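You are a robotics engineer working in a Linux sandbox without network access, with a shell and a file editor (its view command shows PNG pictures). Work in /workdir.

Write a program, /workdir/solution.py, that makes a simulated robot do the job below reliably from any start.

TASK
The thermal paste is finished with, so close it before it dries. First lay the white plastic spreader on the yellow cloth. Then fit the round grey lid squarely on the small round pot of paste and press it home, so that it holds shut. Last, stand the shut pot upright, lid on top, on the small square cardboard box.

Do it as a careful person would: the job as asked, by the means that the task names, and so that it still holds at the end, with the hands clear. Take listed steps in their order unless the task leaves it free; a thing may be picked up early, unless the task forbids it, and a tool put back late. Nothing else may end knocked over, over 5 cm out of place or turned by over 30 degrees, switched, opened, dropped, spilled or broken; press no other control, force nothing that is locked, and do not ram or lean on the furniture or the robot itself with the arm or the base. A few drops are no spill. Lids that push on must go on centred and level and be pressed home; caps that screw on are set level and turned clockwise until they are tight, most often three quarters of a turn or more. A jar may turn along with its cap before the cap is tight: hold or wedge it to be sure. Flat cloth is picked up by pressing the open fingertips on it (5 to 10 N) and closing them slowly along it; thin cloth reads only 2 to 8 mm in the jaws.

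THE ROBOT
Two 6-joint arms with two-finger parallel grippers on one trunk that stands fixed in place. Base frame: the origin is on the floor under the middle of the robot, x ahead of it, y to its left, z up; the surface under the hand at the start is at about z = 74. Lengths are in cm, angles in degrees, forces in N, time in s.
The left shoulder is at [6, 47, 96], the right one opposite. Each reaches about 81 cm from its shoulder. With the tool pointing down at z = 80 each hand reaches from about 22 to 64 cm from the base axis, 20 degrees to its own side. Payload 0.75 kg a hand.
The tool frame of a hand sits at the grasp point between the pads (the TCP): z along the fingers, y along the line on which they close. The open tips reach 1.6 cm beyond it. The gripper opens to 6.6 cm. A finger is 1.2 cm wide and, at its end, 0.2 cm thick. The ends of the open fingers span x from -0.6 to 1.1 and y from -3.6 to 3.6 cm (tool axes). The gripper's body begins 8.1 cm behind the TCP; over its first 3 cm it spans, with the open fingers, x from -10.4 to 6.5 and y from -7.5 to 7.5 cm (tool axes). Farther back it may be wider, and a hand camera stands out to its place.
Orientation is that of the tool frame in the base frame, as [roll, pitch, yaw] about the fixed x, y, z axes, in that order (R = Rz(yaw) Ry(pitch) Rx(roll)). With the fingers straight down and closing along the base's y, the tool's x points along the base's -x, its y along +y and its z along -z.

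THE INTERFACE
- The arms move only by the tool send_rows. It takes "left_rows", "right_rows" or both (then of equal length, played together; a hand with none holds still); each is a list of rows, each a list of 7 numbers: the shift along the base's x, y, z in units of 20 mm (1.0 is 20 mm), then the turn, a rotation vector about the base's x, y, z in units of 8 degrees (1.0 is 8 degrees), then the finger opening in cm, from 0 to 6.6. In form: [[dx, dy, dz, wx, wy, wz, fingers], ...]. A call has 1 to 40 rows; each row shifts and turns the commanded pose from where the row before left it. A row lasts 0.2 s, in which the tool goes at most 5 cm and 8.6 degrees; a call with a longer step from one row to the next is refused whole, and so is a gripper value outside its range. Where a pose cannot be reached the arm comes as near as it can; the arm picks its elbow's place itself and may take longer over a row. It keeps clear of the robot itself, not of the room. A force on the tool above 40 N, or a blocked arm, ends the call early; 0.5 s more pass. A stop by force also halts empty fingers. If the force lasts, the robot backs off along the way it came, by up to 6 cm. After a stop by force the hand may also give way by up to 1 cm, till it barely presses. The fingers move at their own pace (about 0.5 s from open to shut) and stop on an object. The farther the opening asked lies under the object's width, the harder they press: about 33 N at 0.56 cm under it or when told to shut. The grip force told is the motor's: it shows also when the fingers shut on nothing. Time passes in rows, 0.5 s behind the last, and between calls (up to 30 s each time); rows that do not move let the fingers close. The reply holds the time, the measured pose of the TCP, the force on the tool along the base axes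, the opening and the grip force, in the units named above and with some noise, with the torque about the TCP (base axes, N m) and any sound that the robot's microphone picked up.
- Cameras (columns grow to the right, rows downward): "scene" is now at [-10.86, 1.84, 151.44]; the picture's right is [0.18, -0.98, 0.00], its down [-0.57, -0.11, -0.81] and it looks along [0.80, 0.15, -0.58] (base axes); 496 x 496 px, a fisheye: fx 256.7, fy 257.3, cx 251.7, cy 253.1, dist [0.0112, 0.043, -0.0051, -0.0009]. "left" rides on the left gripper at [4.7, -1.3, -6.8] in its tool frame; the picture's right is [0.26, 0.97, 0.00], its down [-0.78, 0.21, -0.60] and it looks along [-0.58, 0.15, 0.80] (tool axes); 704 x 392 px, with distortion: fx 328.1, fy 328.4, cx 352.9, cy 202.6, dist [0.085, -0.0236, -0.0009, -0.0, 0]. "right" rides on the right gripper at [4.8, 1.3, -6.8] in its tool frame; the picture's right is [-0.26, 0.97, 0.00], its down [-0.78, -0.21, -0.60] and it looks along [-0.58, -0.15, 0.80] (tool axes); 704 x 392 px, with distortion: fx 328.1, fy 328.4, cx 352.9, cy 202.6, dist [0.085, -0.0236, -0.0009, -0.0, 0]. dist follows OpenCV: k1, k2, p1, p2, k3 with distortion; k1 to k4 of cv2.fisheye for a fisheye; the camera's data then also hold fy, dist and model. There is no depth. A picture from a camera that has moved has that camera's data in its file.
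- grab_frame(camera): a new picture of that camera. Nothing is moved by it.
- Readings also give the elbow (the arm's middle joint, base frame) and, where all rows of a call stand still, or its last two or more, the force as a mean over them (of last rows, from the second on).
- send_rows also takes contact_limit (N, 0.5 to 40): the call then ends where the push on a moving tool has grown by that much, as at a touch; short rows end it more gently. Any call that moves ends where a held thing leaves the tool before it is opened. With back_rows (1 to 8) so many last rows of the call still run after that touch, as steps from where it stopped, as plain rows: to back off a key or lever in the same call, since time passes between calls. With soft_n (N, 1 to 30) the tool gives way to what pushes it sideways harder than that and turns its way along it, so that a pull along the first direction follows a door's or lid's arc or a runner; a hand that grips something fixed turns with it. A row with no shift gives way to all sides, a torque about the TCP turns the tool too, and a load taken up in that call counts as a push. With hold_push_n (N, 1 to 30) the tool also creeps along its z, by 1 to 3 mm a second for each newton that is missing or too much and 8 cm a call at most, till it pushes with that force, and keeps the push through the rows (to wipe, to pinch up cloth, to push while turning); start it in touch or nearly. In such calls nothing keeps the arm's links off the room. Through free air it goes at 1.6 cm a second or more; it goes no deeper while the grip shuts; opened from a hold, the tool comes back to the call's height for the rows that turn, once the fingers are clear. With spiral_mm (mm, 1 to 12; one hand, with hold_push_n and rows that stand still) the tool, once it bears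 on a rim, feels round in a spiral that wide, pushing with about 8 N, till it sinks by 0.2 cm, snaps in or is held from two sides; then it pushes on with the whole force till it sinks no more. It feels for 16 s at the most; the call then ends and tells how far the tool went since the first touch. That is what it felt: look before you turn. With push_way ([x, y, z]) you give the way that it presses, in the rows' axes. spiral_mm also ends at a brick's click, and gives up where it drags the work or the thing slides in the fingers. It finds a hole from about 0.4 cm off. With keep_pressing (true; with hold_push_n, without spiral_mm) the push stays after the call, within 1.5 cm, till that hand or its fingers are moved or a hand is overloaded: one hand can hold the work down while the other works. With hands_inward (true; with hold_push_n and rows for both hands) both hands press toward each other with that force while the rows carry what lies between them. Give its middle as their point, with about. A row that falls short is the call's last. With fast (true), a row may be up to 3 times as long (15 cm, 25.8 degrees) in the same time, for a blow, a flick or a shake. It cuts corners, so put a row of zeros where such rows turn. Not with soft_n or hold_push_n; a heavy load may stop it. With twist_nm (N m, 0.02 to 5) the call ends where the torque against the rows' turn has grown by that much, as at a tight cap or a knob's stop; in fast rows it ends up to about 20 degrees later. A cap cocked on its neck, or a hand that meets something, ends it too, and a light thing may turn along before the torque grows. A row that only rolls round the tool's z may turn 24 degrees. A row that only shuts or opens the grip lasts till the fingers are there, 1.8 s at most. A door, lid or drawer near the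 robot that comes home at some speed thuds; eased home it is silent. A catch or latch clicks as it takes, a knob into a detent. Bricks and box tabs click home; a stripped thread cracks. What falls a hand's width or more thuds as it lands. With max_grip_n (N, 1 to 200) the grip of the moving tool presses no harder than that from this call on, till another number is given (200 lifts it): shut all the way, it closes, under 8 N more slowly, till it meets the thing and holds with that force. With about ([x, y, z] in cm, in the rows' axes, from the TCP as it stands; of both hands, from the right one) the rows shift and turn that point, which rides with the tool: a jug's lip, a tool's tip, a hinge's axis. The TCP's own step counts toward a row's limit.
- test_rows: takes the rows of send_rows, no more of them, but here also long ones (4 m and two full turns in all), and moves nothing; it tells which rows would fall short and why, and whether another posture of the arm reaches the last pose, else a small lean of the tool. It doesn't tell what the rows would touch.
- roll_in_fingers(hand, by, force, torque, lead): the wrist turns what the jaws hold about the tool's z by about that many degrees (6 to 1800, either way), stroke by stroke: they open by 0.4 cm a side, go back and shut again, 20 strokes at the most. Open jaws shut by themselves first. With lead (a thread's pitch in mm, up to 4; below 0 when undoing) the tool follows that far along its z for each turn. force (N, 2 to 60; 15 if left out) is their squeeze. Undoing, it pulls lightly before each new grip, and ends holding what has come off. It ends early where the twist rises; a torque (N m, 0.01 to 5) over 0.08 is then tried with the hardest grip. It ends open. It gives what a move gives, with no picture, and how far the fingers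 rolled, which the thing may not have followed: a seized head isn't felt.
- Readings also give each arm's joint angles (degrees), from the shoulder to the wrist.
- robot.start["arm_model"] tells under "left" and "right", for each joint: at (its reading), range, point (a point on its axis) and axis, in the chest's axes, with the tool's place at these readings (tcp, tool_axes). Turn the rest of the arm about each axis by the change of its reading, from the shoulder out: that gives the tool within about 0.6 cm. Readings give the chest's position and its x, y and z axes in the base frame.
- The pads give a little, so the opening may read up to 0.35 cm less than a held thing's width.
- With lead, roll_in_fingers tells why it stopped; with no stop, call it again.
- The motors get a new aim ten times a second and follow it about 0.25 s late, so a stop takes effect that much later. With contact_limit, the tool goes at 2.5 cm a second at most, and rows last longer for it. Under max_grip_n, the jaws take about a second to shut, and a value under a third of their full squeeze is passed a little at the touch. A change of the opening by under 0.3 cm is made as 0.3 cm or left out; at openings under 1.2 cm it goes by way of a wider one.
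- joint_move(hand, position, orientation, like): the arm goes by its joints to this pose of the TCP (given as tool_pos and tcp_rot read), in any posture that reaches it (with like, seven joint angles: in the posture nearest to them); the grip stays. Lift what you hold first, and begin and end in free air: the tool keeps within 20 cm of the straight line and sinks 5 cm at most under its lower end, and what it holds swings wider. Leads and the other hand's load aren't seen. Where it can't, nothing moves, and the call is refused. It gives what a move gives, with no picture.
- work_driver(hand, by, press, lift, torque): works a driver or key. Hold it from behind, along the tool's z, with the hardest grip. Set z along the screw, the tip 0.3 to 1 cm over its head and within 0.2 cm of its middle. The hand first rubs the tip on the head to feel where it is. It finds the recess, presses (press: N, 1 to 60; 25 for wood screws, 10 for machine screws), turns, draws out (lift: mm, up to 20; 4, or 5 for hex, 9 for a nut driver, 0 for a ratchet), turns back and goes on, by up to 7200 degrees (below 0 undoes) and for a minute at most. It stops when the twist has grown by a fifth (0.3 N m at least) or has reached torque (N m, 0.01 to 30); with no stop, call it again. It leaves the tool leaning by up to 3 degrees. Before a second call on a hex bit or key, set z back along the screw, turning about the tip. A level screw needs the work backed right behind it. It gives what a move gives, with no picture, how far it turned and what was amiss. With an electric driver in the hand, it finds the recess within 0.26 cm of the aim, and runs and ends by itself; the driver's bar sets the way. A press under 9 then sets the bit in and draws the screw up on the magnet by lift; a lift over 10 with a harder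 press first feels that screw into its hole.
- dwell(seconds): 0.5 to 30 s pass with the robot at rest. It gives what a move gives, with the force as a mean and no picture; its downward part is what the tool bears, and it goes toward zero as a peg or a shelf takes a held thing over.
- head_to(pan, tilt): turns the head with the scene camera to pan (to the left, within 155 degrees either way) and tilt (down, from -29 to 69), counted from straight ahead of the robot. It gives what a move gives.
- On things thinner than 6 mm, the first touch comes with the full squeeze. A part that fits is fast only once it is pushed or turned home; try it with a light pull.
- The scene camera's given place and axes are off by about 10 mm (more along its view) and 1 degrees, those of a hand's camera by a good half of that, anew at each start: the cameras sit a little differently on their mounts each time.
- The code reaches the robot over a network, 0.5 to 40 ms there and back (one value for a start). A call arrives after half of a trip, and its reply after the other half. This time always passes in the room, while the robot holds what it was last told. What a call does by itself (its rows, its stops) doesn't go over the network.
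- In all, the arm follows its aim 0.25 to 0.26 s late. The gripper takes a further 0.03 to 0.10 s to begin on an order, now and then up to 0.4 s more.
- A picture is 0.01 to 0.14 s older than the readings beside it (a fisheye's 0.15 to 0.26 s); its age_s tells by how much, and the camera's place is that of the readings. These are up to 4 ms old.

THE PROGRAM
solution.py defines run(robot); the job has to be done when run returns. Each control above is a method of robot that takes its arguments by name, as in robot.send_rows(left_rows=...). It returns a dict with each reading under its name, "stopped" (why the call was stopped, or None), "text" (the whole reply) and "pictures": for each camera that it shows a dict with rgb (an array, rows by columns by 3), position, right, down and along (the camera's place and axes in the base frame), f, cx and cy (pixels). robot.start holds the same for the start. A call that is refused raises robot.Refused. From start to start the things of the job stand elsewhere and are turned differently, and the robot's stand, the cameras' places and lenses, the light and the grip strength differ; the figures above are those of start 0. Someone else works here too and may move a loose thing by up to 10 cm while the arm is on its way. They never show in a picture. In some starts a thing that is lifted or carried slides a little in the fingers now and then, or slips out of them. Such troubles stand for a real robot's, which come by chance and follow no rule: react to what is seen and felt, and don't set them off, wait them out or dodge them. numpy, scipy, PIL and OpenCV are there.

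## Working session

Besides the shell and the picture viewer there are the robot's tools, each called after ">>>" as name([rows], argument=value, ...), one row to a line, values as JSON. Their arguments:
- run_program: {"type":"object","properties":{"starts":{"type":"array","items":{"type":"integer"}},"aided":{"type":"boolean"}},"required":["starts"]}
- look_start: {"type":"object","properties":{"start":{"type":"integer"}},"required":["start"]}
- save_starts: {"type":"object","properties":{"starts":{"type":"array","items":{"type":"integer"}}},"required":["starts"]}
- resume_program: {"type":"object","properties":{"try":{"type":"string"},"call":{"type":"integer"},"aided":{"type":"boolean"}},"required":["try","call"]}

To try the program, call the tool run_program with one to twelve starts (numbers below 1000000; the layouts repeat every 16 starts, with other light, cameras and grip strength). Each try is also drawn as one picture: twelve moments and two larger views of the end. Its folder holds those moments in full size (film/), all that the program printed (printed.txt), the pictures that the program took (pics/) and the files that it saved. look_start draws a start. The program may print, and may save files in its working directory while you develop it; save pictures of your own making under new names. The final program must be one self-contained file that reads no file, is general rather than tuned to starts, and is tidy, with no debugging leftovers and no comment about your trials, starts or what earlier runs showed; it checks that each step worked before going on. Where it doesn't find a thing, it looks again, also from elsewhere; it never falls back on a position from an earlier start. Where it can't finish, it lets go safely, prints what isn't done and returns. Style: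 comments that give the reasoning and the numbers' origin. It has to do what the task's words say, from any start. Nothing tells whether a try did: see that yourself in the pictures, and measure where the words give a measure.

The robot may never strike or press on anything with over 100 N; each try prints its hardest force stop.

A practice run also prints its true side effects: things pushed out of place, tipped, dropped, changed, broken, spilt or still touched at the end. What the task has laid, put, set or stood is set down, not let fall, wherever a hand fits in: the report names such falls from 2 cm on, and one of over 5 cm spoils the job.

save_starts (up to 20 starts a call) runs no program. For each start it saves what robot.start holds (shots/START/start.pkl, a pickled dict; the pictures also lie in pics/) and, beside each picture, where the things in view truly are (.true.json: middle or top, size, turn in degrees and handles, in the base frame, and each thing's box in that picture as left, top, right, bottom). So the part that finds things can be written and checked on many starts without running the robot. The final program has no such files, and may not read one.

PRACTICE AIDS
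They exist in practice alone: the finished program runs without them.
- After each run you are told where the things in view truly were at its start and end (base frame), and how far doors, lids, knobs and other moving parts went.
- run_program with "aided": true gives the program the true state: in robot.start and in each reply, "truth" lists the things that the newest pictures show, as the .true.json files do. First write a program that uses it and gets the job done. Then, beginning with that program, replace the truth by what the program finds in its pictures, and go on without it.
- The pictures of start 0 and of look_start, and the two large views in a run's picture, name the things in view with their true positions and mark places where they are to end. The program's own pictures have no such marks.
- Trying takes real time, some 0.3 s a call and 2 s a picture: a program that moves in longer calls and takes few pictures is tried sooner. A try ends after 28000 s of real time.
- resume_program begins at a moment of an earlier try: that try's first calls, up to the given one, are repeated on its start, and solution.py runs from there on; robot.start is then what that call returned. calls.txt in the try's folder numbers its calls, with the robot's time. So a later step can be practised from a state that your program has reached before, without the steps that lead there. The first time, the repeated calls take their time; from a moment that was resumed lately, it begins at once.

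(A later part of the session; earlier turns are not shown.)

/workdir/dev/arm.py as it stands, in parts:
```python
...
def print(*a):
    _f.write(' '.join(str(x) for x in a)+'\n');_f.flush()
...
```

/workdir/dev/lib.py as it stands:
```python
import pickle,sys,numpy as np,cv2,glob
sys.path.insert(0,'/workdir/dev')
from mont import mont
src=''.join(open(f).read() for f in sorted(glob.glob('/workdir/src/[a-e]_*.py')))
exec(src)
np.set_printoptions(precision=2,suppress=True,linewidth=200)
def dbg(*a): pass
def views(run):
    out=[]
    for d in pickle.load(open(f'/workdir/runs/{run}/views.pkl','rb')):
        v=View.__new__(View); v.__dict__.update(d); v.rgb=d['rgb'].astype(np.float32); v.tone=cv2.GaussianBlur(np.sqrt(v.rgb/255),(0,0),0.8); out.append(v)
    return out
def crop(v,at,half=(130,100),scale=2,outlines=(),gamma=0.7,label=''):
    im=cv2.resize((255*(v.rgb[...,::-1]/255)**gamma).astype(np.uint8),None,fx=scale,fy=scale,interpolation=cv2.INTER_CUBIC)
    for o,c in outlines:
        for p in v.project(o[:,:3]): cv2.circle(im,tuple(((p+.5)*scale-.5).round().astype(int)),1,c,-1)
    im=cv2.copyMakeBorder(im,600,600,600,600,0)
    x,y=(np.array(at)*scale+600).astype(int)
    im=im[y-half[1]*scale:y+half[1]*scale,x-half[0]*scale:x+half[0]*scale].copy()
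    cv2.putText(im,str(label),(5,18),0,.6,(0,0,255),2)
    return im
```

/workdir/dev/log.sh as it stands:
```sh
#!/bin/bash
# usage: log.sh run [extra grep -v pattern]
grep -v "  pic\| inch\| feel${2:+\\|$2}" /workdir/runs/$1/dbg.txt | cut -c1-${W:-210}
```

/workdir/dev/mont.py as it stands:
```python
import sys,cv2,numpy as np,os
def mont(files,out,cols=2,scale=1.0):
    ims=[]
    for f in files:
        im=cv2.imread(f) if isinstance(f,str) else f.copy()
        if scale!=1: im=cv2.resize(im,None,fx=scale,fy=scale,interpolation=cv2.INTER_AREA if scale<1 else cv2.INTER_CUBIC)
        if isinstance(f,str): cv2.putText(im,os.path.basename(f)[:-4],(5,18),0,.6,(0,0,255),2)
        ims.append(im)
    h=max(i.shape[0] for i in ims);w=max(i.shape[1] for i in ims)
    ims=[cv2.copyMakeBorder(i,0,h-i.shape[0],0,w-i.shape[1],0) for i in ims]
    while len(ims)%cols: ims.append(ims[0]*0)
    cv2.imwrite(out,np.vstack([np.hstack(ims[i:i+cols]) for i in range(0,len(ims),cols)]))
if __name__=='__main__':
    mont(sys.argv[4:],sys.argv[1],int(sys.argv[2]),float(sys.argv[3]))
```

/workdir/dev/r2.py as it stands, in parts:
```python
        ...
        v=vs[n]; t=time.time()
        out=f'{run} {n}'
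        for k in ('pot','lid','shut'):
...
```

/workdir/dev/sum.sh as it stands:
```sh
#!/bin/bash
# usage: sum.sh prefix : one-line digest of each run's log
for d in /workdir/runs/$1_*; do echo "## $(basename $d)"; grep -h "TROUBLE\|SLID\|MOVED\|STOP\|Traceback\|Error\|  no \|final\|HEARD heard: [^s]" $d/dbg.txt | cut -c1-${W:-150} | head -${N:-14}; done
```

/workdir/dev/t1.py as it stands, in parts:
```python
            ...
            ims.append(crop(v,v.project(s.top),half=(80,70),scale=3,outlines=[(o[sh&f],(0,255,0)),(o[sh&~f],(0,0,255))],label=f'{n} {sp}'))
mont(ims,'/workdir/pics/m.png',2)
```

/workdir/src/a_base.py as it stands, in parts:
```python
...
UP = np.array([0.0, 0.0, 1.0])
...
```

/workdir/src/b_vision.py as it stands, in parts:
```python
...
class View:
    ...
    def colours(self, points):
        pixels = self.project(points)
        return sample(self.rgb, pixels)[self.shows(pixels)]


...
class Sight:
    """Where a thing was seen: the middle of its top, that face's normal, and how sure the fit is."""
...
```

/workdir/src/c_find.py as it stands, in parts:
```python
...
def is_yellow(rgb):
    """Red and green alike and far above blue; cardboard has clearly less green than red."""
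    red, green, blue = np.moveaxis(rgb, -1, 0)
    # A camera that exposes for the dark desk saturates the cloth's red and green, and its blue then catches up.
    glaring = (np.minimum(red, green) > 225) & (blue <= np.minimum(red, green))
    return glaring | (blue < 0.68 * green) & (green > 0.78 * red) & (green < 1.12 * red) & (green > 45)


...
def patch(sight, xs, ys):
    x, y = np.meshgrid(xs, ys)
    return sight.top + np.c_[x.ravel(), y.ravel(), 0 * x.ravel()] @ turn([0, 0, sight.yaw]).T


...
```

>>> run_program(starts=[20,27,28,29,30,31,32,33,34,35], aided=true)

```text
start 20: the program ran to its end; ended at 374 s after 300 calls; force stops 0; side effects: none; picture: runs/019_start20/film.png
truly, at the start (base frame, cm): paste spreader middle [28.0, -18.4, 74.2], turned -137.0 degrees; yellow lint-free cloth middle [30.5, 3.7, 74.1], its own corners [[22.3, -4.6, 74.1], [37.7, -4.5, 74.1], [38.2, 11.0, 74.1], [22.8, 10.9, 74.1]], 100% lying open; pot of thermal paste middle [35.9, -20.5, 74.9], turned 50.0 degrees; boxed cooler middle [50.0, -28.6, 78.5], turned -29.0 degrees; yellow-tagged hard disk middle [48.8, 7.5, 75.3], turned 90.0 degrees; lid of the paste pot middle [36.0, -29.0, 74.3], turned 0.0 degrees; white-tagged hard disk middle [48.8, 19.5, 75.3], turned 90.0 degrees; network card middle [47.2, -49.9, 75.1], turned 0.0 degrees; usb stick middle [56.0, -13.0, 74.4], turned 0.0 degrees; dusting brush middle [61.0, -51.7, 74.6], turned 90.0 degrees; bottle of cleaning alcohol middle [64.0, 28.0, 85.2], turned 0.0 degrees; dock erase button middle [73.8, 12.0, 80.1], slid to -0.0 (shut 0.0, open 0.2); test monitor middle [83.8, -19.5, 93.2], turned 0.0 degrees; eight gigabyte memory module middle [45.0, -65.0, 74.4], turned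 0.0 degrees; monitor power button middle [82.2, -38.0, 85.4], slid to -0.0 (shut 0.0, open 0.2); dock test button middle [73.8, 18.0, 80.1], slid to -0.0 (shut 0.0, open 0.2)
truly, at the end (base frame, cm): paste spreader middle [29.9, 4.8, 74.4], turned -117.0 degrees; yellow lint-free cloth middle [30.5, 3.9, 74.1], its own corners [[22.3, -4.3, 74.1], [37.7, -4.3, 74.1], [38.3, 11.2, 74.1], [22.9, 11.1, 74.1]], 100% lying open; pot of thermal paste middle [51.0, -27.3, 83.9], turned 35.0 degrees; boxed cooler middle [50.0, -28.3, 78.5], turned -29.0 degrees; lid of the paste pot middle [51.0, -27.3, 84.8], turned -9.0 degrees; usb stick middle [56.0, -13.0, 74.4], turned 0.0 degrees; network card middle [47.2, -49.9, 75.1], turned 0.0 degrees; dusting brush middle [61.0, -51.7, 74.6], turned 90.0 degrees; test monitor middle [83.8, -19.5, 93.2], turned 0.0 degrees; monitor power button middle [82.2, -38.0, 85.4], slid to -0.0 (shut 0.0, open 0.2); bottle of cleaning alcohol trigger middle [60.9, 28.0, 92.0], turned to -0.0 degrees (shut 0.0, open 20.0); screw dish middle [46.0, 53.0, 74.9], turned 0.0 degrees; green antistatic mat top [56.0, -53.0, 74.2], turned 0.0 degrees; case screw middle [48.0, 51.9, 74.8], turned 34.0 degrees; yellow-tagged hard disk middle [48.8, 7.5, 75.3], turned 90.0 degrees; video lead middle [79.8, -46.9, 75.2]
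truly, parts that move: dock erase button slides from 0 (shut) to 2 (open) mm: -0 at the start, -0 to -0 on the way, -0 at the end; monitor power button slides from 0 (shut) to 2 (open) mm: -0 at the start, -0 to -0 on the way, -0 at the end; dock test button slides from 0 (shut) to 2 (open) mm: -0 at the start, -0 to -0 on the way, -0 at the end; bottle of cleaning alcohol trigger turns from 0 (shut) to 20 (open) degrees: -0 at the start, -0 to -0 on the way, -0 at the end
Trying again, since the cloth was not found.
Trying again, since the cloth was not found.
Trying again, since the cloth was not found.
Trying again, since the cloth was not found.
Trying again, since the cloth was not found.
Done.

start 27: the program ran to its end; ended at 173 s after 155 calls; force stops 0; side effects: none; picture: runs/019_start27/film.png
truly, at the start (base frame, cm): paste spreader middle [33.6, -6.6, 74.2], turned 8.0 degrees; yellow lint-free cloth middle [35.5, 8.7, 74.1], its own corners [[27.3, 0.4, 74.1], [42.7, 0.5, 74.1], [43.2, 16.0, 74.1], [27.8, 15.9, 74.1]], 100% lying open; pot of thermal paste middle [32.3, -17.7, 74.9], turned 174.0 degrees; boxed cooler middle [60.9, -20.3, 78.5], turned 18.0 degrees; lid of the paste pot middle [41.0, -24.0, 74.3], turned 0.0 degrees; yellow-tagged hard disk middle [53.8, 12.5, 75.3], turned 90.0 degrees; white-tagged hard disk middle [53.8, 24.5, 75.3], turned 90.0 degrees; bottle of cleaning alcohol trigger middle [65.9, 33.0, 92.0], turned to -0.0 degrees (shut 0.0, open 20.0); usb stick middle [61.0, -8.0, 74.4], turned 0.0 degrees
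truly, at the end (base frame, cm): paste spreader middle [35.2, 9.1, 74.4], turned 65.0 degrees; yellow lint-free cloth middle [35.6, 8.7, 74.2], its own corners [[27.3, 0.6, 74.1], [42.7, 0.6, 74.1], [43.2, 15.9, 74.1], [28.0, 16.1, 74.1]], 100% lying open; pot of thermal paste middle [60.7, -20.6, 83.9], turned 152.0 degrees; boxed cooler middle [60.9, -20.3, 78.5], turned 18.0 degrees; lid of the paste pot middle [60.7, -20.6, 84.8], turned -10.0 degrees; usb stick middle [61.0, -8.0, 74.4], turned 0.0 degrees; network card middle [52.2, -44.9, 75.1], turned 0.0 degrees; dusting brush middle [66.0, -46.7, 74.6], turned 90.0 degrees; test monitor middle [88.8, -14.5, 93.2], turned 0.0 degrees; green antistatic mat top [61.0, -48.0, 74.2], turned 0.0 degrees; video lead middle [84.8, -41.9, 75.2]; yellow-tagged hard disk middle [53.8, 12.5, 75.3], turned 90.0 degrees; blue video plug middle [83.5, -44.0, 74.9], turned 95.0 degrees; bottle of cleaning alcohol trigger middle [65.9, 33.0, 92.0], turned to -0.0 degrees (shut 0.0, open 20.0); case screw middle [49.0, 56.9, 74.8], turned 0.0 degrees; white-tagged hard disk middle [53.8, 24.5, 75.3], turned 90.0 degrees
truly, parts that move: bottle of cleaning alcohol trigger turns from 0 (shut) to 20 (open) degrees: -0 at the start, -0 to -0 on the way, -0 at the end; dock erase button slides from 0 (shut) to 2 (open) mm: -0 at the start, -0 to -0 on the way, -0 at the end; monitor power button slides from 0 (shut) to 2 (open) mm: -0 at the start, -0 to -0 on the way, -0 at the end
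Trying again, since the spreader is not where it was.
Done.

start 28: the program ran to its end; ended at 176 s after 157 calls; force stops 0; side effects: none; picture: runs/019_start28/film.png
truly, at the start (base frame, cm): paste spreader middle [35.3, -8.9, 74.2], turned 136.0 degrees; yellow lint-free cloth middle [35.5, 3.7, 74.1], its own corners [[27.3, -4.6, 74.1], [42.7, -4.5, 74.1], [43.2, 11.0, 74.1], [27.8, 10.9, 74.1]], 100% lying open; pot of thermal paste middle [33.4, -27.5, 74.9], turned -41.0 degrees; boxed cooler middle [60.1, -29.3, 78.5], turned 125.0 degrees; lid of the paste pot middle [41.0, -29.0, 74.3], turned 0.0 degrees; yellow-tagged hard disk middle [53.8, 7.5, 75.3], turned 90.0 degrees; white-tagged hard disk middle [53.8, 19.5, 75.3], turned 90.0 degrees; network card middle [52.2, -49.9, 75.1], turned 0.0 degrees; usb stick middle [61.0, -13.0, 74.4], turned 0.0 degrees; dusting brush middle [66.0, -51.7, 74.6], turned 90.0 degrees; bottle of cleaning alcohol middle [69.0, 28.0, 85.2], turned 0.0 degrees
truly, at the end (base frame, cm): paste spreader middle [36.3, 4.4, 74.4], turned 59.0 degrees; yellow lint-free cloth middle [35.5, 3.7, 74.1], its own corners [[27.3, -4.5, 74.1], [42.7, -4.5, 74.1], [43.2, 11.0, 74.1], [27.8, 10.9, 74.1]], 100% lying open; pot of thermal paste middle [60.7, -29.2, 83.9], turned -60.0 degrees; boxed cooler middle [60.0, -29.1, 78.5], turned 125.0 degrees; lid of the paste pot middle [60.7, -29.2, 84.8], turned -10.0 degrees; usb stick middle [61.0, -13.0, 74.4], turned 0.0 degrees; dusting brush middle [66.0, -51.7, 74.6], turned 90.0 degrees; network card middle [52.2, -49.9, 75.1], turned 0.0 degrees; monitor power button middle [87.2, -38.0, 85.4], slid to -0.0 (shut 0.0, open 0.2); test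 monitor middle [88.8, -19.5, 93.2], turned 0.0 degrees; green antistatic mat top [61.0, -53.0, 74.2], turned 0.0 degrees; video lead middle [84.8, -46.9, 75.2]; blue video plug middle [83.5, -49.0, 74.9], turned 95.0 degrees; case screw middle [49.0, 51.9, 74.8], turned 0.0 degrees; case screw middle [49.0, 54.2, 74.8], turned 51.0 degrees; case screw middle [51.0, 52.1, 74.8], turned 17.0 degrees
truly, parts that move: power supply rocker switch turns from -11 (shut) to 11 (open) degrees: -11 at the start, -11 to -11 on the way, -11 at the end; bottle of cleaning alcohol trigger turns from 0 (shut) to 20 (open) degrees: -0 at the start, -0 to -0 on the way, -0 at the end; monitor power button slides from 0 (shut) to 2 (open) mm: -0 at the start, -0 to -0 on the way, -0 at the end
Done.

start 29: the program ran to its end; ended at 164 s after 149 calls; force stops 0; side effects: none; picture: runs/019_start29/film.png
truly, at the start (base frame, cm): paste spreader middle [38.2, -21.4, 74.2], turned 164.0 degrees; yellow lint-free cloth middle [40.5, 3.7, 74.1], its own corners [[32.3, -4.6, 74.1], [47.7, -4.5, 74.1], [48.2, 11.0, 74.1], [32.8, 10.9, 74.1]], 100% lying open; pot of thermal paste middle [47.9, -16.5, 74.9], turned 176.0 degrees; boxed cooler middle [65.5, -29.3, 78.5], turned -117.0 degrees; lid of the paste pot middle [46.0, -29.0, 74.3], turned 0.0 degrees; network card middle [57.2, -49.9, 75.1], turned 0.0 degrees; dusting brush middle [71.0, -51.7, 74.6], turned 90.0 degrees; eight gigabyte memory module middle [55.0, -65.0, 74.4], turned 0.0 degrees; yellow-tagged hard disk middle [58.8, 7.5, 75.3], turned 90.0 degrees; green antistatic mat top [66.0, -53.0, 74.2], turned 0.0 degrees; white-tagged hard disk middle [58.8, 19.5, 75.3], turned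 90.0 degrees
truly, at the end (base frame, cm): paste spreader middle [39.6, 3.8, 74.4], turned -122.0 degrees; yellow lint-free cloth middle [40.5, 3.7, 74.1], its own corners [[32.3, -4.6, 74.1], [47.7, -4.5, 74.1], [48.2, 11.0, 74.1], [32.8, 10.9, 74.1]], 100% lying open; pot of thermal paste middle [65.7, -28.8, 83.9], turned 155.0 degrees; boxed cooler middle [65.5, -29.3, 78.5], turned -117.0 degrees; lid of the paste pot middle [65.7, -28.8, 84.8], turned -11.0 degrees; usb stick middle [66.0, -13.0, 74.4], turned 0.0 degrees; network card middle [57.2, -49.9, 75.1], turned 0.0 degrees; dusting brush middle [71.0, -51.7, 74.6], turned 90.0 degrees; monitor power button middle [92.2, -38.0, 85.4], slid to -0.0 (shut 0.0, open 0.2); test monitor middle [93.8, -19.5, 93.2], turned 0.0 degrees; green antistatic mat top [66.0, -53.0, 74.2], turned 0.0 degrees; video lead middle [89.8, -46.9, 75.2]; blue video plug middle [88.5, -49.0, 74.9], turned 95.0 degrees; eight gigabyte memory module middle [55.0, -65.0, 74.4], turned 0.0 degrees; yellow-tagged hard disk middle [58.8, 7.5, 75.3], turned 90.0 degrees; screw dish middle [56.0, 53.0, 74.9], turned 0.0 degrees
truly, parts that move: power supply rocker switch turns from -11 (shut) to 11 (open) degrees: -11 at the start, -11 to -11 on the way, -11 at the end; bottle of cleaning alcohol trigger turns from 0 (shut) to 20 (open) degrees: -0 at the start, -0 to -0 on the way, -0 at the end; monitor power button slides from 0 (shut) to 2 (open) mm: -0 at the start, -0 to -0 on the way, -0 at the end; dock erase button slides from 0 (shut) to 2 (open) mm: -0 at the start, -0 to -0 on the way, -0 at the end
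Done.

start 30: the program ran to its end; ended at 162 s after 154 calls; force stops 0; side effects: none; picture: runs/019_start30/film.png
truly, at the start (base frame, cm): paste spreader middle [26.8, -11.5, 74.2], turned -75.0 degrees; yellow lint-free cloth middle [30.5, 3.7, 74.1], its own corners [[22.3, -4.6, 74.1], [37.7, -4.5, 74.1], [38.2, 11.0, 74.1], [22.8, 10.9, 74.1]], 100% lying open; pot of thermal paste middle [25.9, -20.6, 74.9], turned 122.0 degrees; boxed cooler middle [56.4, -28.3, 78.5], turned 148.0 degrees; yellow-tagged hard disk middle [48.8, 7.5, 75.3], turned 90.0 degrees; lid of the paste pot middle [36.0, -29.0, 74.3], turned 0.0 degrees; white-tagged hard disk middle [48.8, 19.5, 75.3], turned 90.0 degrees; usb stick middle [56.0, -13.0, 74.4], turned 0.0 degrees; network card middle [47.2, -49.9, 75.1], turned 0.0 degrees; bottle of cleaning alcohol middle [64.0, 28.0, 85.2], turned 0.0 degrees; dock erase button middle [73.8, 12.0, 80.1], slid to -0.0 (shut 0.0, open 0.2)
truly, at the end (base frame, cm): paste spreader middle [29.6, 4.2, 74.4], turned -112.0 degrees; yellow lint-free cloth middle [30.5, 3.7, 74.1], its own corners [[22.3, -4.5, 74.1], [37.7, -4.5, 74.1], [38.2, 11.0, 74.1], [22.8, 10.9, 74.1]], 100% lying open; pot of thermal paste middle [56.4, -28.3, 83.9], turned 90.0 degrees; boxed cooler middle [56.4, -28.3, 78.5], turned 148.0 degrees; lid of the paste pot middle [56.4, -28.3, 84.8], turned -12.0 degrees; usb stick middle [56.0, -13.0, 74.4], turned 0.0 degrees; dusting brush middle [61.0, -51.7, 74.6], turned 90.0 degrees; test monitor middle [83.8, -19.5, 93.2], turned 0.0 degrees; monitor power button middle [82.2, -38.0, 85.4], slid to -0.0 (shut 0.0, open 0.2); network card middle [47.2, -49.9, 75.1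], turned 0.0 degrees; bottle of cleaning alcohol trigger middle [60.9, 28.0, 92.0], turned to -0.0 degrees (shut 0.0, open 20.0); green antistatic mat top [56.0, -53.0, 74.2], turned 0.0 degrees; video lead middle [79.8, -46.9, 75.2]; blue video plug middle [78.5, -49.0, 74.9], turned 95.0 degrees; screw dish middle [46.0, 53.0, 74.9], turned 0.0 degrees; case screw middle [48.0, 51.9, 74.8], turned 34.0 degrees
truly, parts that move: dock erase button slides from 0 (shut) to 2 (open) mm: -0 at the start, -0 to -0 on the way, -0 at the end; bottle of cleaning alcohol trigger turns from 0 (shut) to 20 (open) degrees: -0 at the start, -0 to -0 on the way, -0 at the end; monitor power button slides from 0 (shut) to 2 (open) mm: -0 at the start, -0 to -0 on the way, -0 at the end
Done.

start 31: the program ran to its end; ended at 169 s after 143 calls; force stops 0; side effects: none; picture: runs/019_start31/film.png
truly, at the start (base frame, cm): paste spreader middle [29.7, -20.0, 74.2], turned -179.0 degrees; yellow lint-free cloth middle [30.5, 3.7, 74.1], its own corners [[22.3, -4.6, 74.1], [37.7, -4.5, 74.1], [38.2, 11.0, 74.1], [22.8, 10.9, 74.1]], 100% lying open; pot of thermal paste middle [27.2, -12.6, 74.9], turned -148.0 degrees; boxed cooler middle [62.9, -27.7, 78.5], turned 90.0 degrees; lid of the paste pot middle [36.0, -29.0, 74.3], turned 0.0 degrees; yellow-tagged hard disk middle [48.8, 7.5, 75.3], turned 90.0 degrees; network card middle [47.2, -49.9, 75.1], turned 0.0 degrees; usb stick middle [56.0, -13.0, 74.4], turned 0.0 degrees; white-tagged hard disk middle [48.8, 19.5, 75.3], turned 90.0 degrees; bottle of cleaning alcohol trigger middle [60.9, 28.0, 92.0], turned to -0.0 degrees (shut 0.0, open 20.0); dusting brush middle [61.0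, -51.7, 74.6], turned 90.0 degrees
truly, at the end (base frame, cm): paste spreader middle [28.6, 2.5, 74.4], turned -112.0 degrees; yellow lint-free cloth middle [30.5, 3.7, 74.1], its own corners [[22.3, -4.5, 74.1], [37.7, -4.5, 74.1], [38.2, 11.0, 74.1], [22.8, 10.9, 74.1]], 100% lying open; pot of thermal paste middle [60.7, -28.8, 83.9], turned 174.0 degrees; boxed cooler middle [62.9, -27.7, 78.5], turned 90.0 degrees; lid of the paste pot middle [60.7, -28.8, 84.8], turned -12.0 degrees; usb stick middle [56.0, -13.0, 74.4], turned 0.0 degrees; test monitor middle [83.8, -19.5, 93.2], turned 0.0 degrees; monitor power button middle [82.2, -38.0, 85.4], slid to -0.0 (shut 0.0, open 0.2); dusting brush middle [61.0, -51.7, 74.6], turned 90.0 degrees; network card middle [47.2, -49.9, 75.1], turned 0.0 degrees; video lead middle [79.8, -46.9, 75.2]; blue video plug middle [78.5, -49.0, 74.9], turned 95.0 degrees; green antistatic mat top [56.0, -53.0, 74.2], turned 0.0 degrees; bottle of cleaning alcohol trigger middle [60.9, 28.0, 92.0], turned to -0.0 degrees (shut 0.0, open 20.0); case screw middle [44.0, 51.9, 74.8], turned 0.0 degrees; case screw middle [44.0, 54.2, 74.8], turned 51.0 degrees
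truly, parts that move: bottle of cleaning alcohol trigger turns from 0 (shut) to 20 (open) degrees: -0 at the start, -0 to -0 on the way, -0 at the end; monitor power button slides from 0 (shut) to 2 (open) mm: -0 at the start, -0 to -0 on the way, -0 at the end; dock erase button slides from 0 (shut) to 2 (open) mm: -0 at the start, -0 to -0 on the way, -0 at the end
Done.

start 32: the program ran to its end; ended at 104 s after 90 calls; force stops 0; side effects: none; picture: runs/019_start32/film.png
truly, at the start (base frame, cm): paste spreader middle [24.3, -14.5, 74.2], turned 116.0 degrees; yellow lint-free cloth middle [30.5, -1.3, 74.1], its own corners [[22.3, -9.6, 74.1], [37.7, -9.5, 74.1], [38.2, 6.0, 74.1], [22.8, 5.9, 74.1]], 100% lying open; pot of thermal paste middle [33.4, -22.6, 74.9], turned 155.0 degrees; boxed cooler middle [52.4, -38.4, 78.5], turned 178.0 degrees; yellow-tagged hard disk middle [48.8, 2.5, 75.3], turned 90.0 degrees; white-tagged hard disk middle [48.8, 14.5, 75.3], turned 90.0 degrees; lid of the paste pot middle [36.0, -34.0, 74.3], turned 0.0 degrees; usb stick middle [56.0, -18.0, 74.4], turned 0.0 degrees; network card middle [47.2, -54.9, 75.1], turned 0.0 degrees; bottle of cleaning alcohol middle [64.0, 23.0, 85.2], turned 0.0 degrees; dusting brush middle [61.0, -56.7, 74.6], turned 90.0 degrees; dock erase button middle [73.8, 7.0, 80.1], slid to -0.0 (shut 0.0, open 0.2); test monitor middle [83.8, -24.5, 93.2], turned 0.0 degrees; dock test button middle [73.8, 13.0, 80.1], slid to -0.0 (shut 0.0, open 0.2)
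truly, at the end (base frame, cm): paste spreader middle [24.3, -14.5, 74.2], turned 116.0 degrees; yellow lint-free cloth middle [30.5, -1.3, 74.1], its own corners [[22.3, -9.6, 74.1], [37.7, -9.5, 74.1], [38.2, 6.0, 74.1], [22.8, 5.9, 74.1]], 100% lying open; boxed cooler middle [52.4, -38.4, 78.5], turned 178.0 degrees; lid of the paste pot middle [36.0, -34.0, 74.3], turned 0.0 degrees; yellow-tagged hard disk middle [48.8, 2.5, 75.3], turned 90.0 degrees; usb stick middle [56.0, -18.0, 74.4], turned 0.0 degrees; case screw middle [44.0, 46.9, 74.8], turned 0.0 degrees; case screw middle [46.0, 47.1, 74.8], turned 17.0 degrees; white-tagged hard disk middle [48.8, 14.5, 75.3], turned 90.0 degrees; screw dish middle [46.0, 48.0, 74.9], turned 0.0 degrees; case screw middle [46.0, 49.0, 74.8], turned 68.0 degrees; case screw middle [48.0, 46.9, 74.8], turned 34.0 degrees; case screw middle [48.0, 49.2, 74.8], turned 85.0 degrees; bottle of cleaning alcohol trigger middle [60.9, 23.0, 92.0], turned to -0.0 degrees (shut 0.0, open 20.0)
truly, parts that move: dock erase button slides from 0 (shut) to 2 (open) mm: -0 at the start, -0 to -0 on the way, -0 at the end; dock test button slides from 0 (shut) to 2 (open) mm: -0 at the start, -0 to -0 on the way, -0 at the end; bottle of cleaning alcohol trigger turns from 0 (shut) to 20 (open) degrees: -0 at the start, -0 to -0 on the way, -0 at the end; monitor power button slides from 0 (shut) to 2 (open) mm: -0 at the start, -0 to -0 on the way, -0 at the end
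Trying again, since the spreader is not where it was.
Trying again, since the spreader is not where it was.
Trying again, since the spreader is not where it was.
Trying again, since the spreader is not where it was.
Trying again, since the spreader is not where it was.
Trying again, since the spreader is not where it was.
Not done: the spreader is not on the cloth; the pot is not shut; the pot is not on the box.

start 33: the program ran to its end; ended at 185 s after 165 calls; force stops 0; side effects: none; picture: runs/019_start33/film.png
truly, at the start (base frame, cm): paste spreader middle [35.1, -2.5, 74.2], turned 14.0 degrees; yellow lint-free cloth middle [35.5, 8.7, 74.1], its own corners [[27.3, 0.4, 74.1], [42.7, 0.5, 74.1], [43.2, 16.0, 74.1], [27.8, 15.9, 74.1]], 100% lying open; pot of thermal paste middle [38.5, -13.6, 74.9], turned -173.0 degrees; boxed cooler middle [64.1, -23.0, 78.5], turned 166.0 degrees; lid of the paste pot middle [41.0, -24.0, 74.3], turned 0.0 degrees; yellow-tagged hard disk middle [53.8, 12.5, 75.3], turned 90.0 degrees; usb stick middle [61.0, -8.0, 74.4], turned 0.0 degrees; white-tagged hard disk middle [53.8, 24.5, 75.3], turned 90.0 degrees; network card middle [52.2, -44.9, 75.1], turned 0.0 degrees; dusting brush middle [66.0, -46.7, 74.6], turned 90.0 degrees
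truly, at the end (base frame, cm): paste spreader middle [34.4, 9.0, 74.4], turned 65.0 degrees; yellow lint-free cloth middle [35.5, 8.8, 74.1], its own corners [[27.3, 0.7, 74.1], [42.7, 0.7, 74.1], [43.3, 16.1, 74.1], [27.9, 16.1, 74.1]], 100% lying open; pot of thermal paste middle [63.3, -23.0, 83.9], turned 166.0 degrees; boxed cooler middle [64.1, -23.0, 78.5], turned 166.0 degrees; lid of the paste pot middle [63.3, -23.0, 84.8], turned -155.0 degrees; usb stick middle [61.0, -8.0, 74.4], turned 0.0 degrees; dusting brush middle [66.0, -46.7, 74.6], turned 90.0 degrees; network card middle [52.2, -44.9, 75.1], turned 0.0 degrees; test monitor middle [88.8, -14.5, 93.2], turned 0.0 degrees; green antistatic mat top [61.0, -48.0, 74.2], turned 0.0 degrees; video lead middle [84.8, -41.9, 75.2]; blue video plug middle [83.5, -44.0, 74.9], turned 95.0 degrees; bottle of cleaning alcohol trigger middle [65.9, 33.0, 92.0], turned to -0.0 degrees (shut 0.0, open 20.0); yellow-tagged hard disk middle [53.8, 12.5, 75.3], turned 90.0 degrees; eight gigabyte memory module middle [50.0, -60.0, 74.4], turned 0.0 degrees; white-tagged hard disk middle [53.8, 24.5, 75.3], turned 90.0 degrees
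truly, parts that move: bottle of cleaning alcohol trigger turns from 0 (shut) to 20 (open) degrees: -0 at the start, -0 to -0 on the way, -0 at the end; monitor power button slides from 0 (shut) to 2 (open) mm: -0 at the start, -0 to -0 on the way, -0 at the end; dock erase button slides from 0 (shut) to 2 (open) mm: -0 at the start, -0 to -0 on the way, -0 at the end
Trying again, since the pot is not where it was.
Done.

start 34: the program ran to its end; ended at 156 s after 143 calls; force stops 0; side effects: none; picture: runs/019_start34/film.png
truly, at the start (base frame, cm): paste spreader middle [31.2, -16.4, 74.2], turned -125.0 degrees; yellow lint-free cloth middle [35.5, -1.3, 74.1], its own corners [[27.3, -9.6, 74.1], [42.7, -9.5, 74.1], [43.2, 6.0, 74.1], [27.8, 5.9, 74.1]], 100% lying open; pot of thermal paste middle [38.6, -21.4, 74.9], turned 105.0 degrees; boxed cooler middle [63.8, -28.4, 78.5], turned 153.0 degrees; lid of the paste pot middle [41.0, -34.0, 74.3], turned 0.0 degrees; yellow-tagged hard disk middle [53.8, 2.5, 75.3], turned 90.0 degrees; white-tagged hard disk middle [53.8, 14.5, 75.3], turned 90.0 degrees; usb stick middle [61.0, -18.0, 74.4], turned 0.0 degrees; network card middle [52.2, -54.9, 75.1], turned 0.0 degrees; bottle of cleaning alcohol trigger middle [65.9, 23.0, 92.0], turned to -0.0 degrees (shut 0.0, open 20.0); bottle of cleaning alcohol middle [69.0, 23.0, 85.2], turned 0.0 degrees; dusting brush middle [66.0, -56.7, 74.6], turned 90.0 degrees
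truly, at the end (base frame, cm): paste spreader middle [33.7, -0.7, 74.4], turned -117.0 degrees; yellow lint-free cloth middle [34.9, -1.1, 74.1], its own corners [[26.8, -9.4, 74.1], [42.2, -9.2, 74.1], [42.6, 6.3, 74.1], [27.2, 6.0, 74.1]], 100% lying open; pot of thermal paste middle [63.2, -28.4, 83.9], turned 83.0 degrees; boxed cooler middle [63.8, -28.4, 78.5], turned 153.0 degrees; lid of the paste pot middle [63.2, -28.4, 84.8], turned -9.0 degrees; usb stick middle [61.0, -18.0, 74.4], turned 0.0 degrees; test monitor middle [88.8, -24.5, 93.2], turned 0.0 degrees; dusting brush middle [66.0, -56.7, 74.6], turned 90.0 degrees; network card middle [52.2, -54.9, 75.1], turned 0.0 degrees; yellow-tagged hard disk middle [53.8, 2.5, 75.3], turned 90.0 degrees; case screw middle [49.0, 46.9, 74.8], turned 0.0 degrees; case screw middle [49.0, 49.2, 74.8], turned 51.0 degrees; video lead middle [84.8, -51.9, 75.2]; blue video plug middle [83.5, -54.0, 74.9], turned 95.0 degrees; case screw middle [51.0, 47.1, 74.8], turned 17.0 degrees; screw dish middle [51.0, 48.0, 74.9], turned 0.0 degrees
truly, parts that move: bottle of cleaning alcohol trigger turns from 0 (shut) to 20 (open) degrees: -0 at the start, -0 to -0 on the way, -0 at the end; monitor power button slides from 0 (shut) to 2 (open) mm: -0 at the start, -0 to -0 on the way, -0 at the end; dock erase button slides from 0 (shut) to 2 (open) mm: -0 at the start, -0 to -0 on the way, -0 at the end
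Done.

start 35: the program ran to its end; ended at 153 s after 142 calls; force stops 0; side effects: none; picture: runs/019_start35/film.png
truly, at the start (base frame, cm): paste spreader middle [34.7, -21.6, 74.2], turned 116.0 degrees; yellow lint-free cloth middle [40.5, -1.3, 74.1], its own corners [[32.3, -9.6, 74.1], [47.7, -9.5, 74.1], [48.2, 6.0, 74.1], [32.8, 5.9, 74.1]], 100% lying open; pot of thermal paste middle [44.9, -25.5, 74.9], turned 103.0 degrees; boxed cooler middle [57.6, -31.4, 78.5], turned 64.0 degrees; lid of the paste pot middle [46.0, -34.0, 74.3], turned 0.0 degrees; yellow-tagged hard disk middle [58.8, 2.5, 75.3], turned 90.0 degrees; white-tagged hard disk middle [58.8, 14.5, 75.3], turned 90.0 degrees; network card middle [57.2, -54.9, 75.1], turned 0.0 degrees; usb stick middle [66.0, -18.0, 74.4], turned 0.0 degrees
truly, at the end (base frame, cm): paste spreader middle [41.7, 0.6, 74.4], turned 56.0 degrees; yellow lint-free cloth middle [39.7, -1.3, 74.1], its own corners [[31.8, -9.8, 74.1], [47.2, -9.1, 74.1], [47.1, 6.3, 74.1], [31.8, 5.6, 74.1]], 100% lying open; pot of thermal paste middle [57.6, -31.4, 83.9], turned 91.0 degrees; boxed cooler middle [57.6, -31.4, 78.5], turned 64.0 degrees; lid of the paste pot middle [57.6, -31.4, 84.8], turned -4.0 degrees; usb stick middle [66.0, -18.0, 74.4], turned 0.0 degrees; network card middle [57.2, -54.9, 75.1], turned 0.0 degrees; dusting brush middle [71.0, -56.7, 74.6], turned 90.0 degrees; test monitor middle [93.8, -24.5, 93.2], turned 0.0 degrees; yellow-tagged hard disk middle [58.8, 2.5, 75.3], turned 90.0 degrees; monitor power button middle [92.2, -43.0, 85.4], slid to -0.0 (shut 0.0, open 0.2); green antistatic mat top [66.0, -58.0, 74.2], turned 0.0 degrees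; screw dish middle [56.0, 48.0, 74.9], turned 0.0 degrees; eight gigabyte memory module middle [55.0, -70.0, 74.4], turned 0.0 degrees
truly, parts that move: bottle of cleaning alcohol trigger turns from 0 (shut) to 20 (open) degrees: -0 at the start, -0 to -0 on the way, -0 at the end; monitor power button slides from 0 (shut) to 2 (open) mm: -0 at the start, -0 to -0 on the way, -0 at the end
Done.
```

```bash
cd /workdir && W=170 dev/log.sh 019_start20 | head -14; grep -n "pic" runs/019_start20/dbg.txt | head -5; echo; W=170 dev/log.sh 019_start32 | sed -n '1,16p'; grep "pic" runs/019_start32/dbg.txt | head -8 | tr '\n' ' '; N=4 dev/sum.sh 019 | grep -v "no ('cloth\|not found"
```

```text
    0 == prepare
   13   no ('cloth',) at [30.6   4.03 74.  ] Tcloth[30.5, 3.7, 74.1]
   15   no ('cloth',) at [30.6   4.03 74.  ] Tcloth[30.5, 3.7, 74.1]
   25   no ('cloth',) at [30.6   4.03 74.  ] Tcloth[30.5, 3.7, 74.1]
   28   no ('cloth',) at [ 35. -30.  74.] Tcloth[30.5, 3.7, 74.1]
   30   no ('cloth',) at [ 35. -14.  74.] Tcloth[30.5, 3.7, 74.1]
   32   no ('cloth',) at [35.  2. 74.] Tcloth[30.5, 3.7, 74.1]
   35   no ('cloth',) at [50. -5. 74.] Tcloth[30.5, 3.7, 74.1]
   37   no ('cloth',) at [ 52. -22.  74.] Tcloth[30.5, 3.7, 74.1]
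   39   no ('cloth',) at [ 52. -38.  74.] Tcloth[30.5, 3.7, 74.1]
   41   no ('cloth',) at [ 66. -22.  74.] Tcloth[30.5, 3.7, 74.1]
   43   no ('cloth',) at [ 66. -38.  74.] Tcloth[30.5, 3.7, 74.1]
   43 TROUBLE the cloth was not found
   46 == prepare
2:    6   pic 0
3:   13   pic 1
5:   15   pic 2
7:   19   pic 3
8:   25   pic 4

    0 == prepare
   12   saw cloth [31.   -1.33 74.  ] yaw 0 slant 0.0 s 0.86 tilt [0. 0. 0.] Tcloth[30.5, -1.3, 74.1]
   12 choose [28.82 -5.21 79.03] [  8.02 -13.54  60.94] () room 10.00
   21 calib [-0.58 -0.01 -0.23  0.46  0.1   0.18] 1.00
   28   saw box [ 52.89 -39.38  82.74] yaw -2 slant 0.0 s 0.92 tilt [0. 0. 0.] Tbox[52.4, -38.4, 78.5]0
   28 == take_spreader
   32   saw spreader [ 24.7  -14.15  73.97] yaw 119 slant 0.0 s 0.91 tilt [0. 0. 0.] Tspreader[24.3, -14.5, 74.2]0
   32 around 0.00 Tcloth[30.5, -1.3, 74.1]
   32 choose [ 25.   -14.67  75.27] [ 31.1  -18.23 116.05] ((0, 30, -0.6),) room 10.00
   36   check failed spreader Tspreader[24.3, -14.5, 74.2]0
   36 TROUBLE the spreader is not where it was
   42 == take_spreader
   45   saw spreader [ 24.69 -14.11  74.06] yaw 119 slant 0.0 s 0.92 tilt [0. 0. 0.] Tspreader[24.3, -14.5, 74.2]0
   45 around 0.00 Tcloth[30.5, -1.3, 74.1]
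   45 choose [ 24.99 -14.63  75.36] [ 31.09 -18.24 116.02] ((0, 30, -0.6),) room 10.00
   49   check failed spreader Tspreader[24.3, -14.5, 74.2]0
    6   pic 0    12   pic 1    28   pic 2    32   pic 3    36   pic 4    45   pic 5    49   pic 6    57   pic 7 ## 019_start20
## 019_start27
   36 MOVED paste spreader [33.6, -6.6, 74.2] [38.6, -8.3, 74.2] 0 tcp [33.29 -5.7  80.41]
   36 TROUBLE the spreader is not where it was
  173 final [-0.28 -0.24  2.24] 0.90 0.99 Tpot[60.7, -20.6, 83.9]0 Tlid[60.7, -20.6, 84.8]0 Tbox[60.9, -20.3, 78.5]0
## 019_start28
   56 SLID paste spreader [-1.14 -0.32  1.79] [-1.03  0.89  1.43] [35.7, 3.8, 78.2] 4 w 0.68
   98 SLID lid of the paste pot [0.65 0.46 1.13] [0.62 0.53 1.71] [34.0, -27.3, 79.6] 9 w 4.09
  176 final [0.68 0.16 2.34] 0.45 0.97 Tpot[60.7, -29.2, 83.9]0 Tlid[60.7, -29.2, 84.8]0 Tbox[60.0, -29.1, 78.5]0
## 019_start29
   56 SLID paste spreader [0.58 0.04 1.49] [ 0.92 -0.32  1.79] [38.7, 2.6, 76.5] 4 w 0.67
  164 final [0.5  0.06 3.02] 2.03 0.93 Tpot[65.7, -28.8, 83.9]0 Tlid[65.7, -28.8, 84.8]0 Tbox[65.5, -29.3, 78.5]0
## 019_start30
  162 final [0.16 0.03 2.19] 0.25 0.91 Tpot[56.4, -28.3, 83.9]0 Tlid[56.4, -28.3, 84.8]0 Tbox[56.4, -28.3, 78.5]0
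## 019_start31
   56 SLID paste spreader [1.31 0.81 1.26] [0.62 0.49 1.57] [29.0, 2.4, 76.9] 2 w 0.68
  169 final [-2.01 -0.68  2.91] 1.45 0.92 Tpot[60.7, -28.8, 83.9]0 Tlid[60.7, -28.8, 84.8]0 Tbox[62.9, -27.7, 78.5]0
## 019_start32
   36 TROUBLE the spreader is not where it was
   49 TROUBLE the spreader is not where it was
   61 TROUBLE the spreader is not where it was
   73 TROUBLE the spreader is not where it was
## 019_start33
   72 MOVED pot of thermal paste [38.5, -13.6, 74.9] [36.2, -23.2, 74.9] 0 tcp [ 37.62 -13.84  81.04]
   72 TROUBLE the pot is not where it was
   78   no ('pot', 'shut', 'stood') at [ 38.35 -13.14  75.93] Tpot[36.2, -23.2, 74.9]0
  185 final [-0.08  0.23  2.36] 1.18 0.92 Tpot[63.3, -23.0, 83.9]0 Tlid[63.3, -23.0, 84.8]0 Tbox[64.1, -23.0, 78.5]0
## 019_start34
  156 final [ 0.13 -0.07  3.34] 1.35 0.96 Tpot[63.2, -28.4, 83.9]0 Tlid[63.2, -28.4, 84.8]0 Tbox[63.8, -28.4, 78.5]0
## 019_start35
   58 SLID paste spreader [0.06 0.14 1.61] [ 0.22 -0.58  1.92] [42.3, 0.7, 74.3] 3 w 0.69
  153 final [0.03 0.01 2.09] 0.45 0.95 Tpot[57.6, -31.4, 83.9]0 Tlid[57.6, -31.4, 84.8]0 Tbox[57.6, -31.4, 78.5]0
```

```bash
cd /workdir/dev && cat > full2.py <<'E'
from lib import *
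ims=[]
for a in sys.argv[1:]:
    run,ns=a.split(':'); vs=views(run)
    for n in map(int,ns.split(',')):
        v=vs[n]; im=v.rgb[...,::-1].astype(np.uint8).copy(); im[v.free==0]=im[v.free==0]*0.7+np.array([50,0,0])
        im=cv2.resize(im,(704,392)) if im.shape[0]!=392 else im
        cv2.putText(im,f'{run} {n}',(5,18),0,.6,(0,0,255),2); ims.append(im)
mont(ims,'/workdir/pics/m.png',2)
E
python3 full2.py 019_start20:1,2 019_start32:3,4; python3 - <<'E'
import os; os.chdir('/workdir/dev')
import sys; sys.path.insert(0,'.')
from lib import *
vs=views('019_start20')
for n in (1,2,4):
    v=vs[n]; c=v.colours(patch(Sight(np.array([30.5,3.7,74]),UP),*[np.linspace(-6,6,9)]*2)); print(np.percentile(c,[10,50,90],axis=0), is_yellow(c).mean())
E
```

```text
[[212.29 214.72 122.72]
 [217.72 221.26 189.17]
 [221.98 226.53 203.46]] 0.24691358024691357
[[193.22 196.89 140.62]
 [198.21 201.68 179.78]
 [201.56 205.   186.68]] 0.08641975308641975
[[204.5  206.7  119.38]
 [208.72 212.45 186.31]
 [214.1  217.3  196.87]] 0.2345679012345679
```

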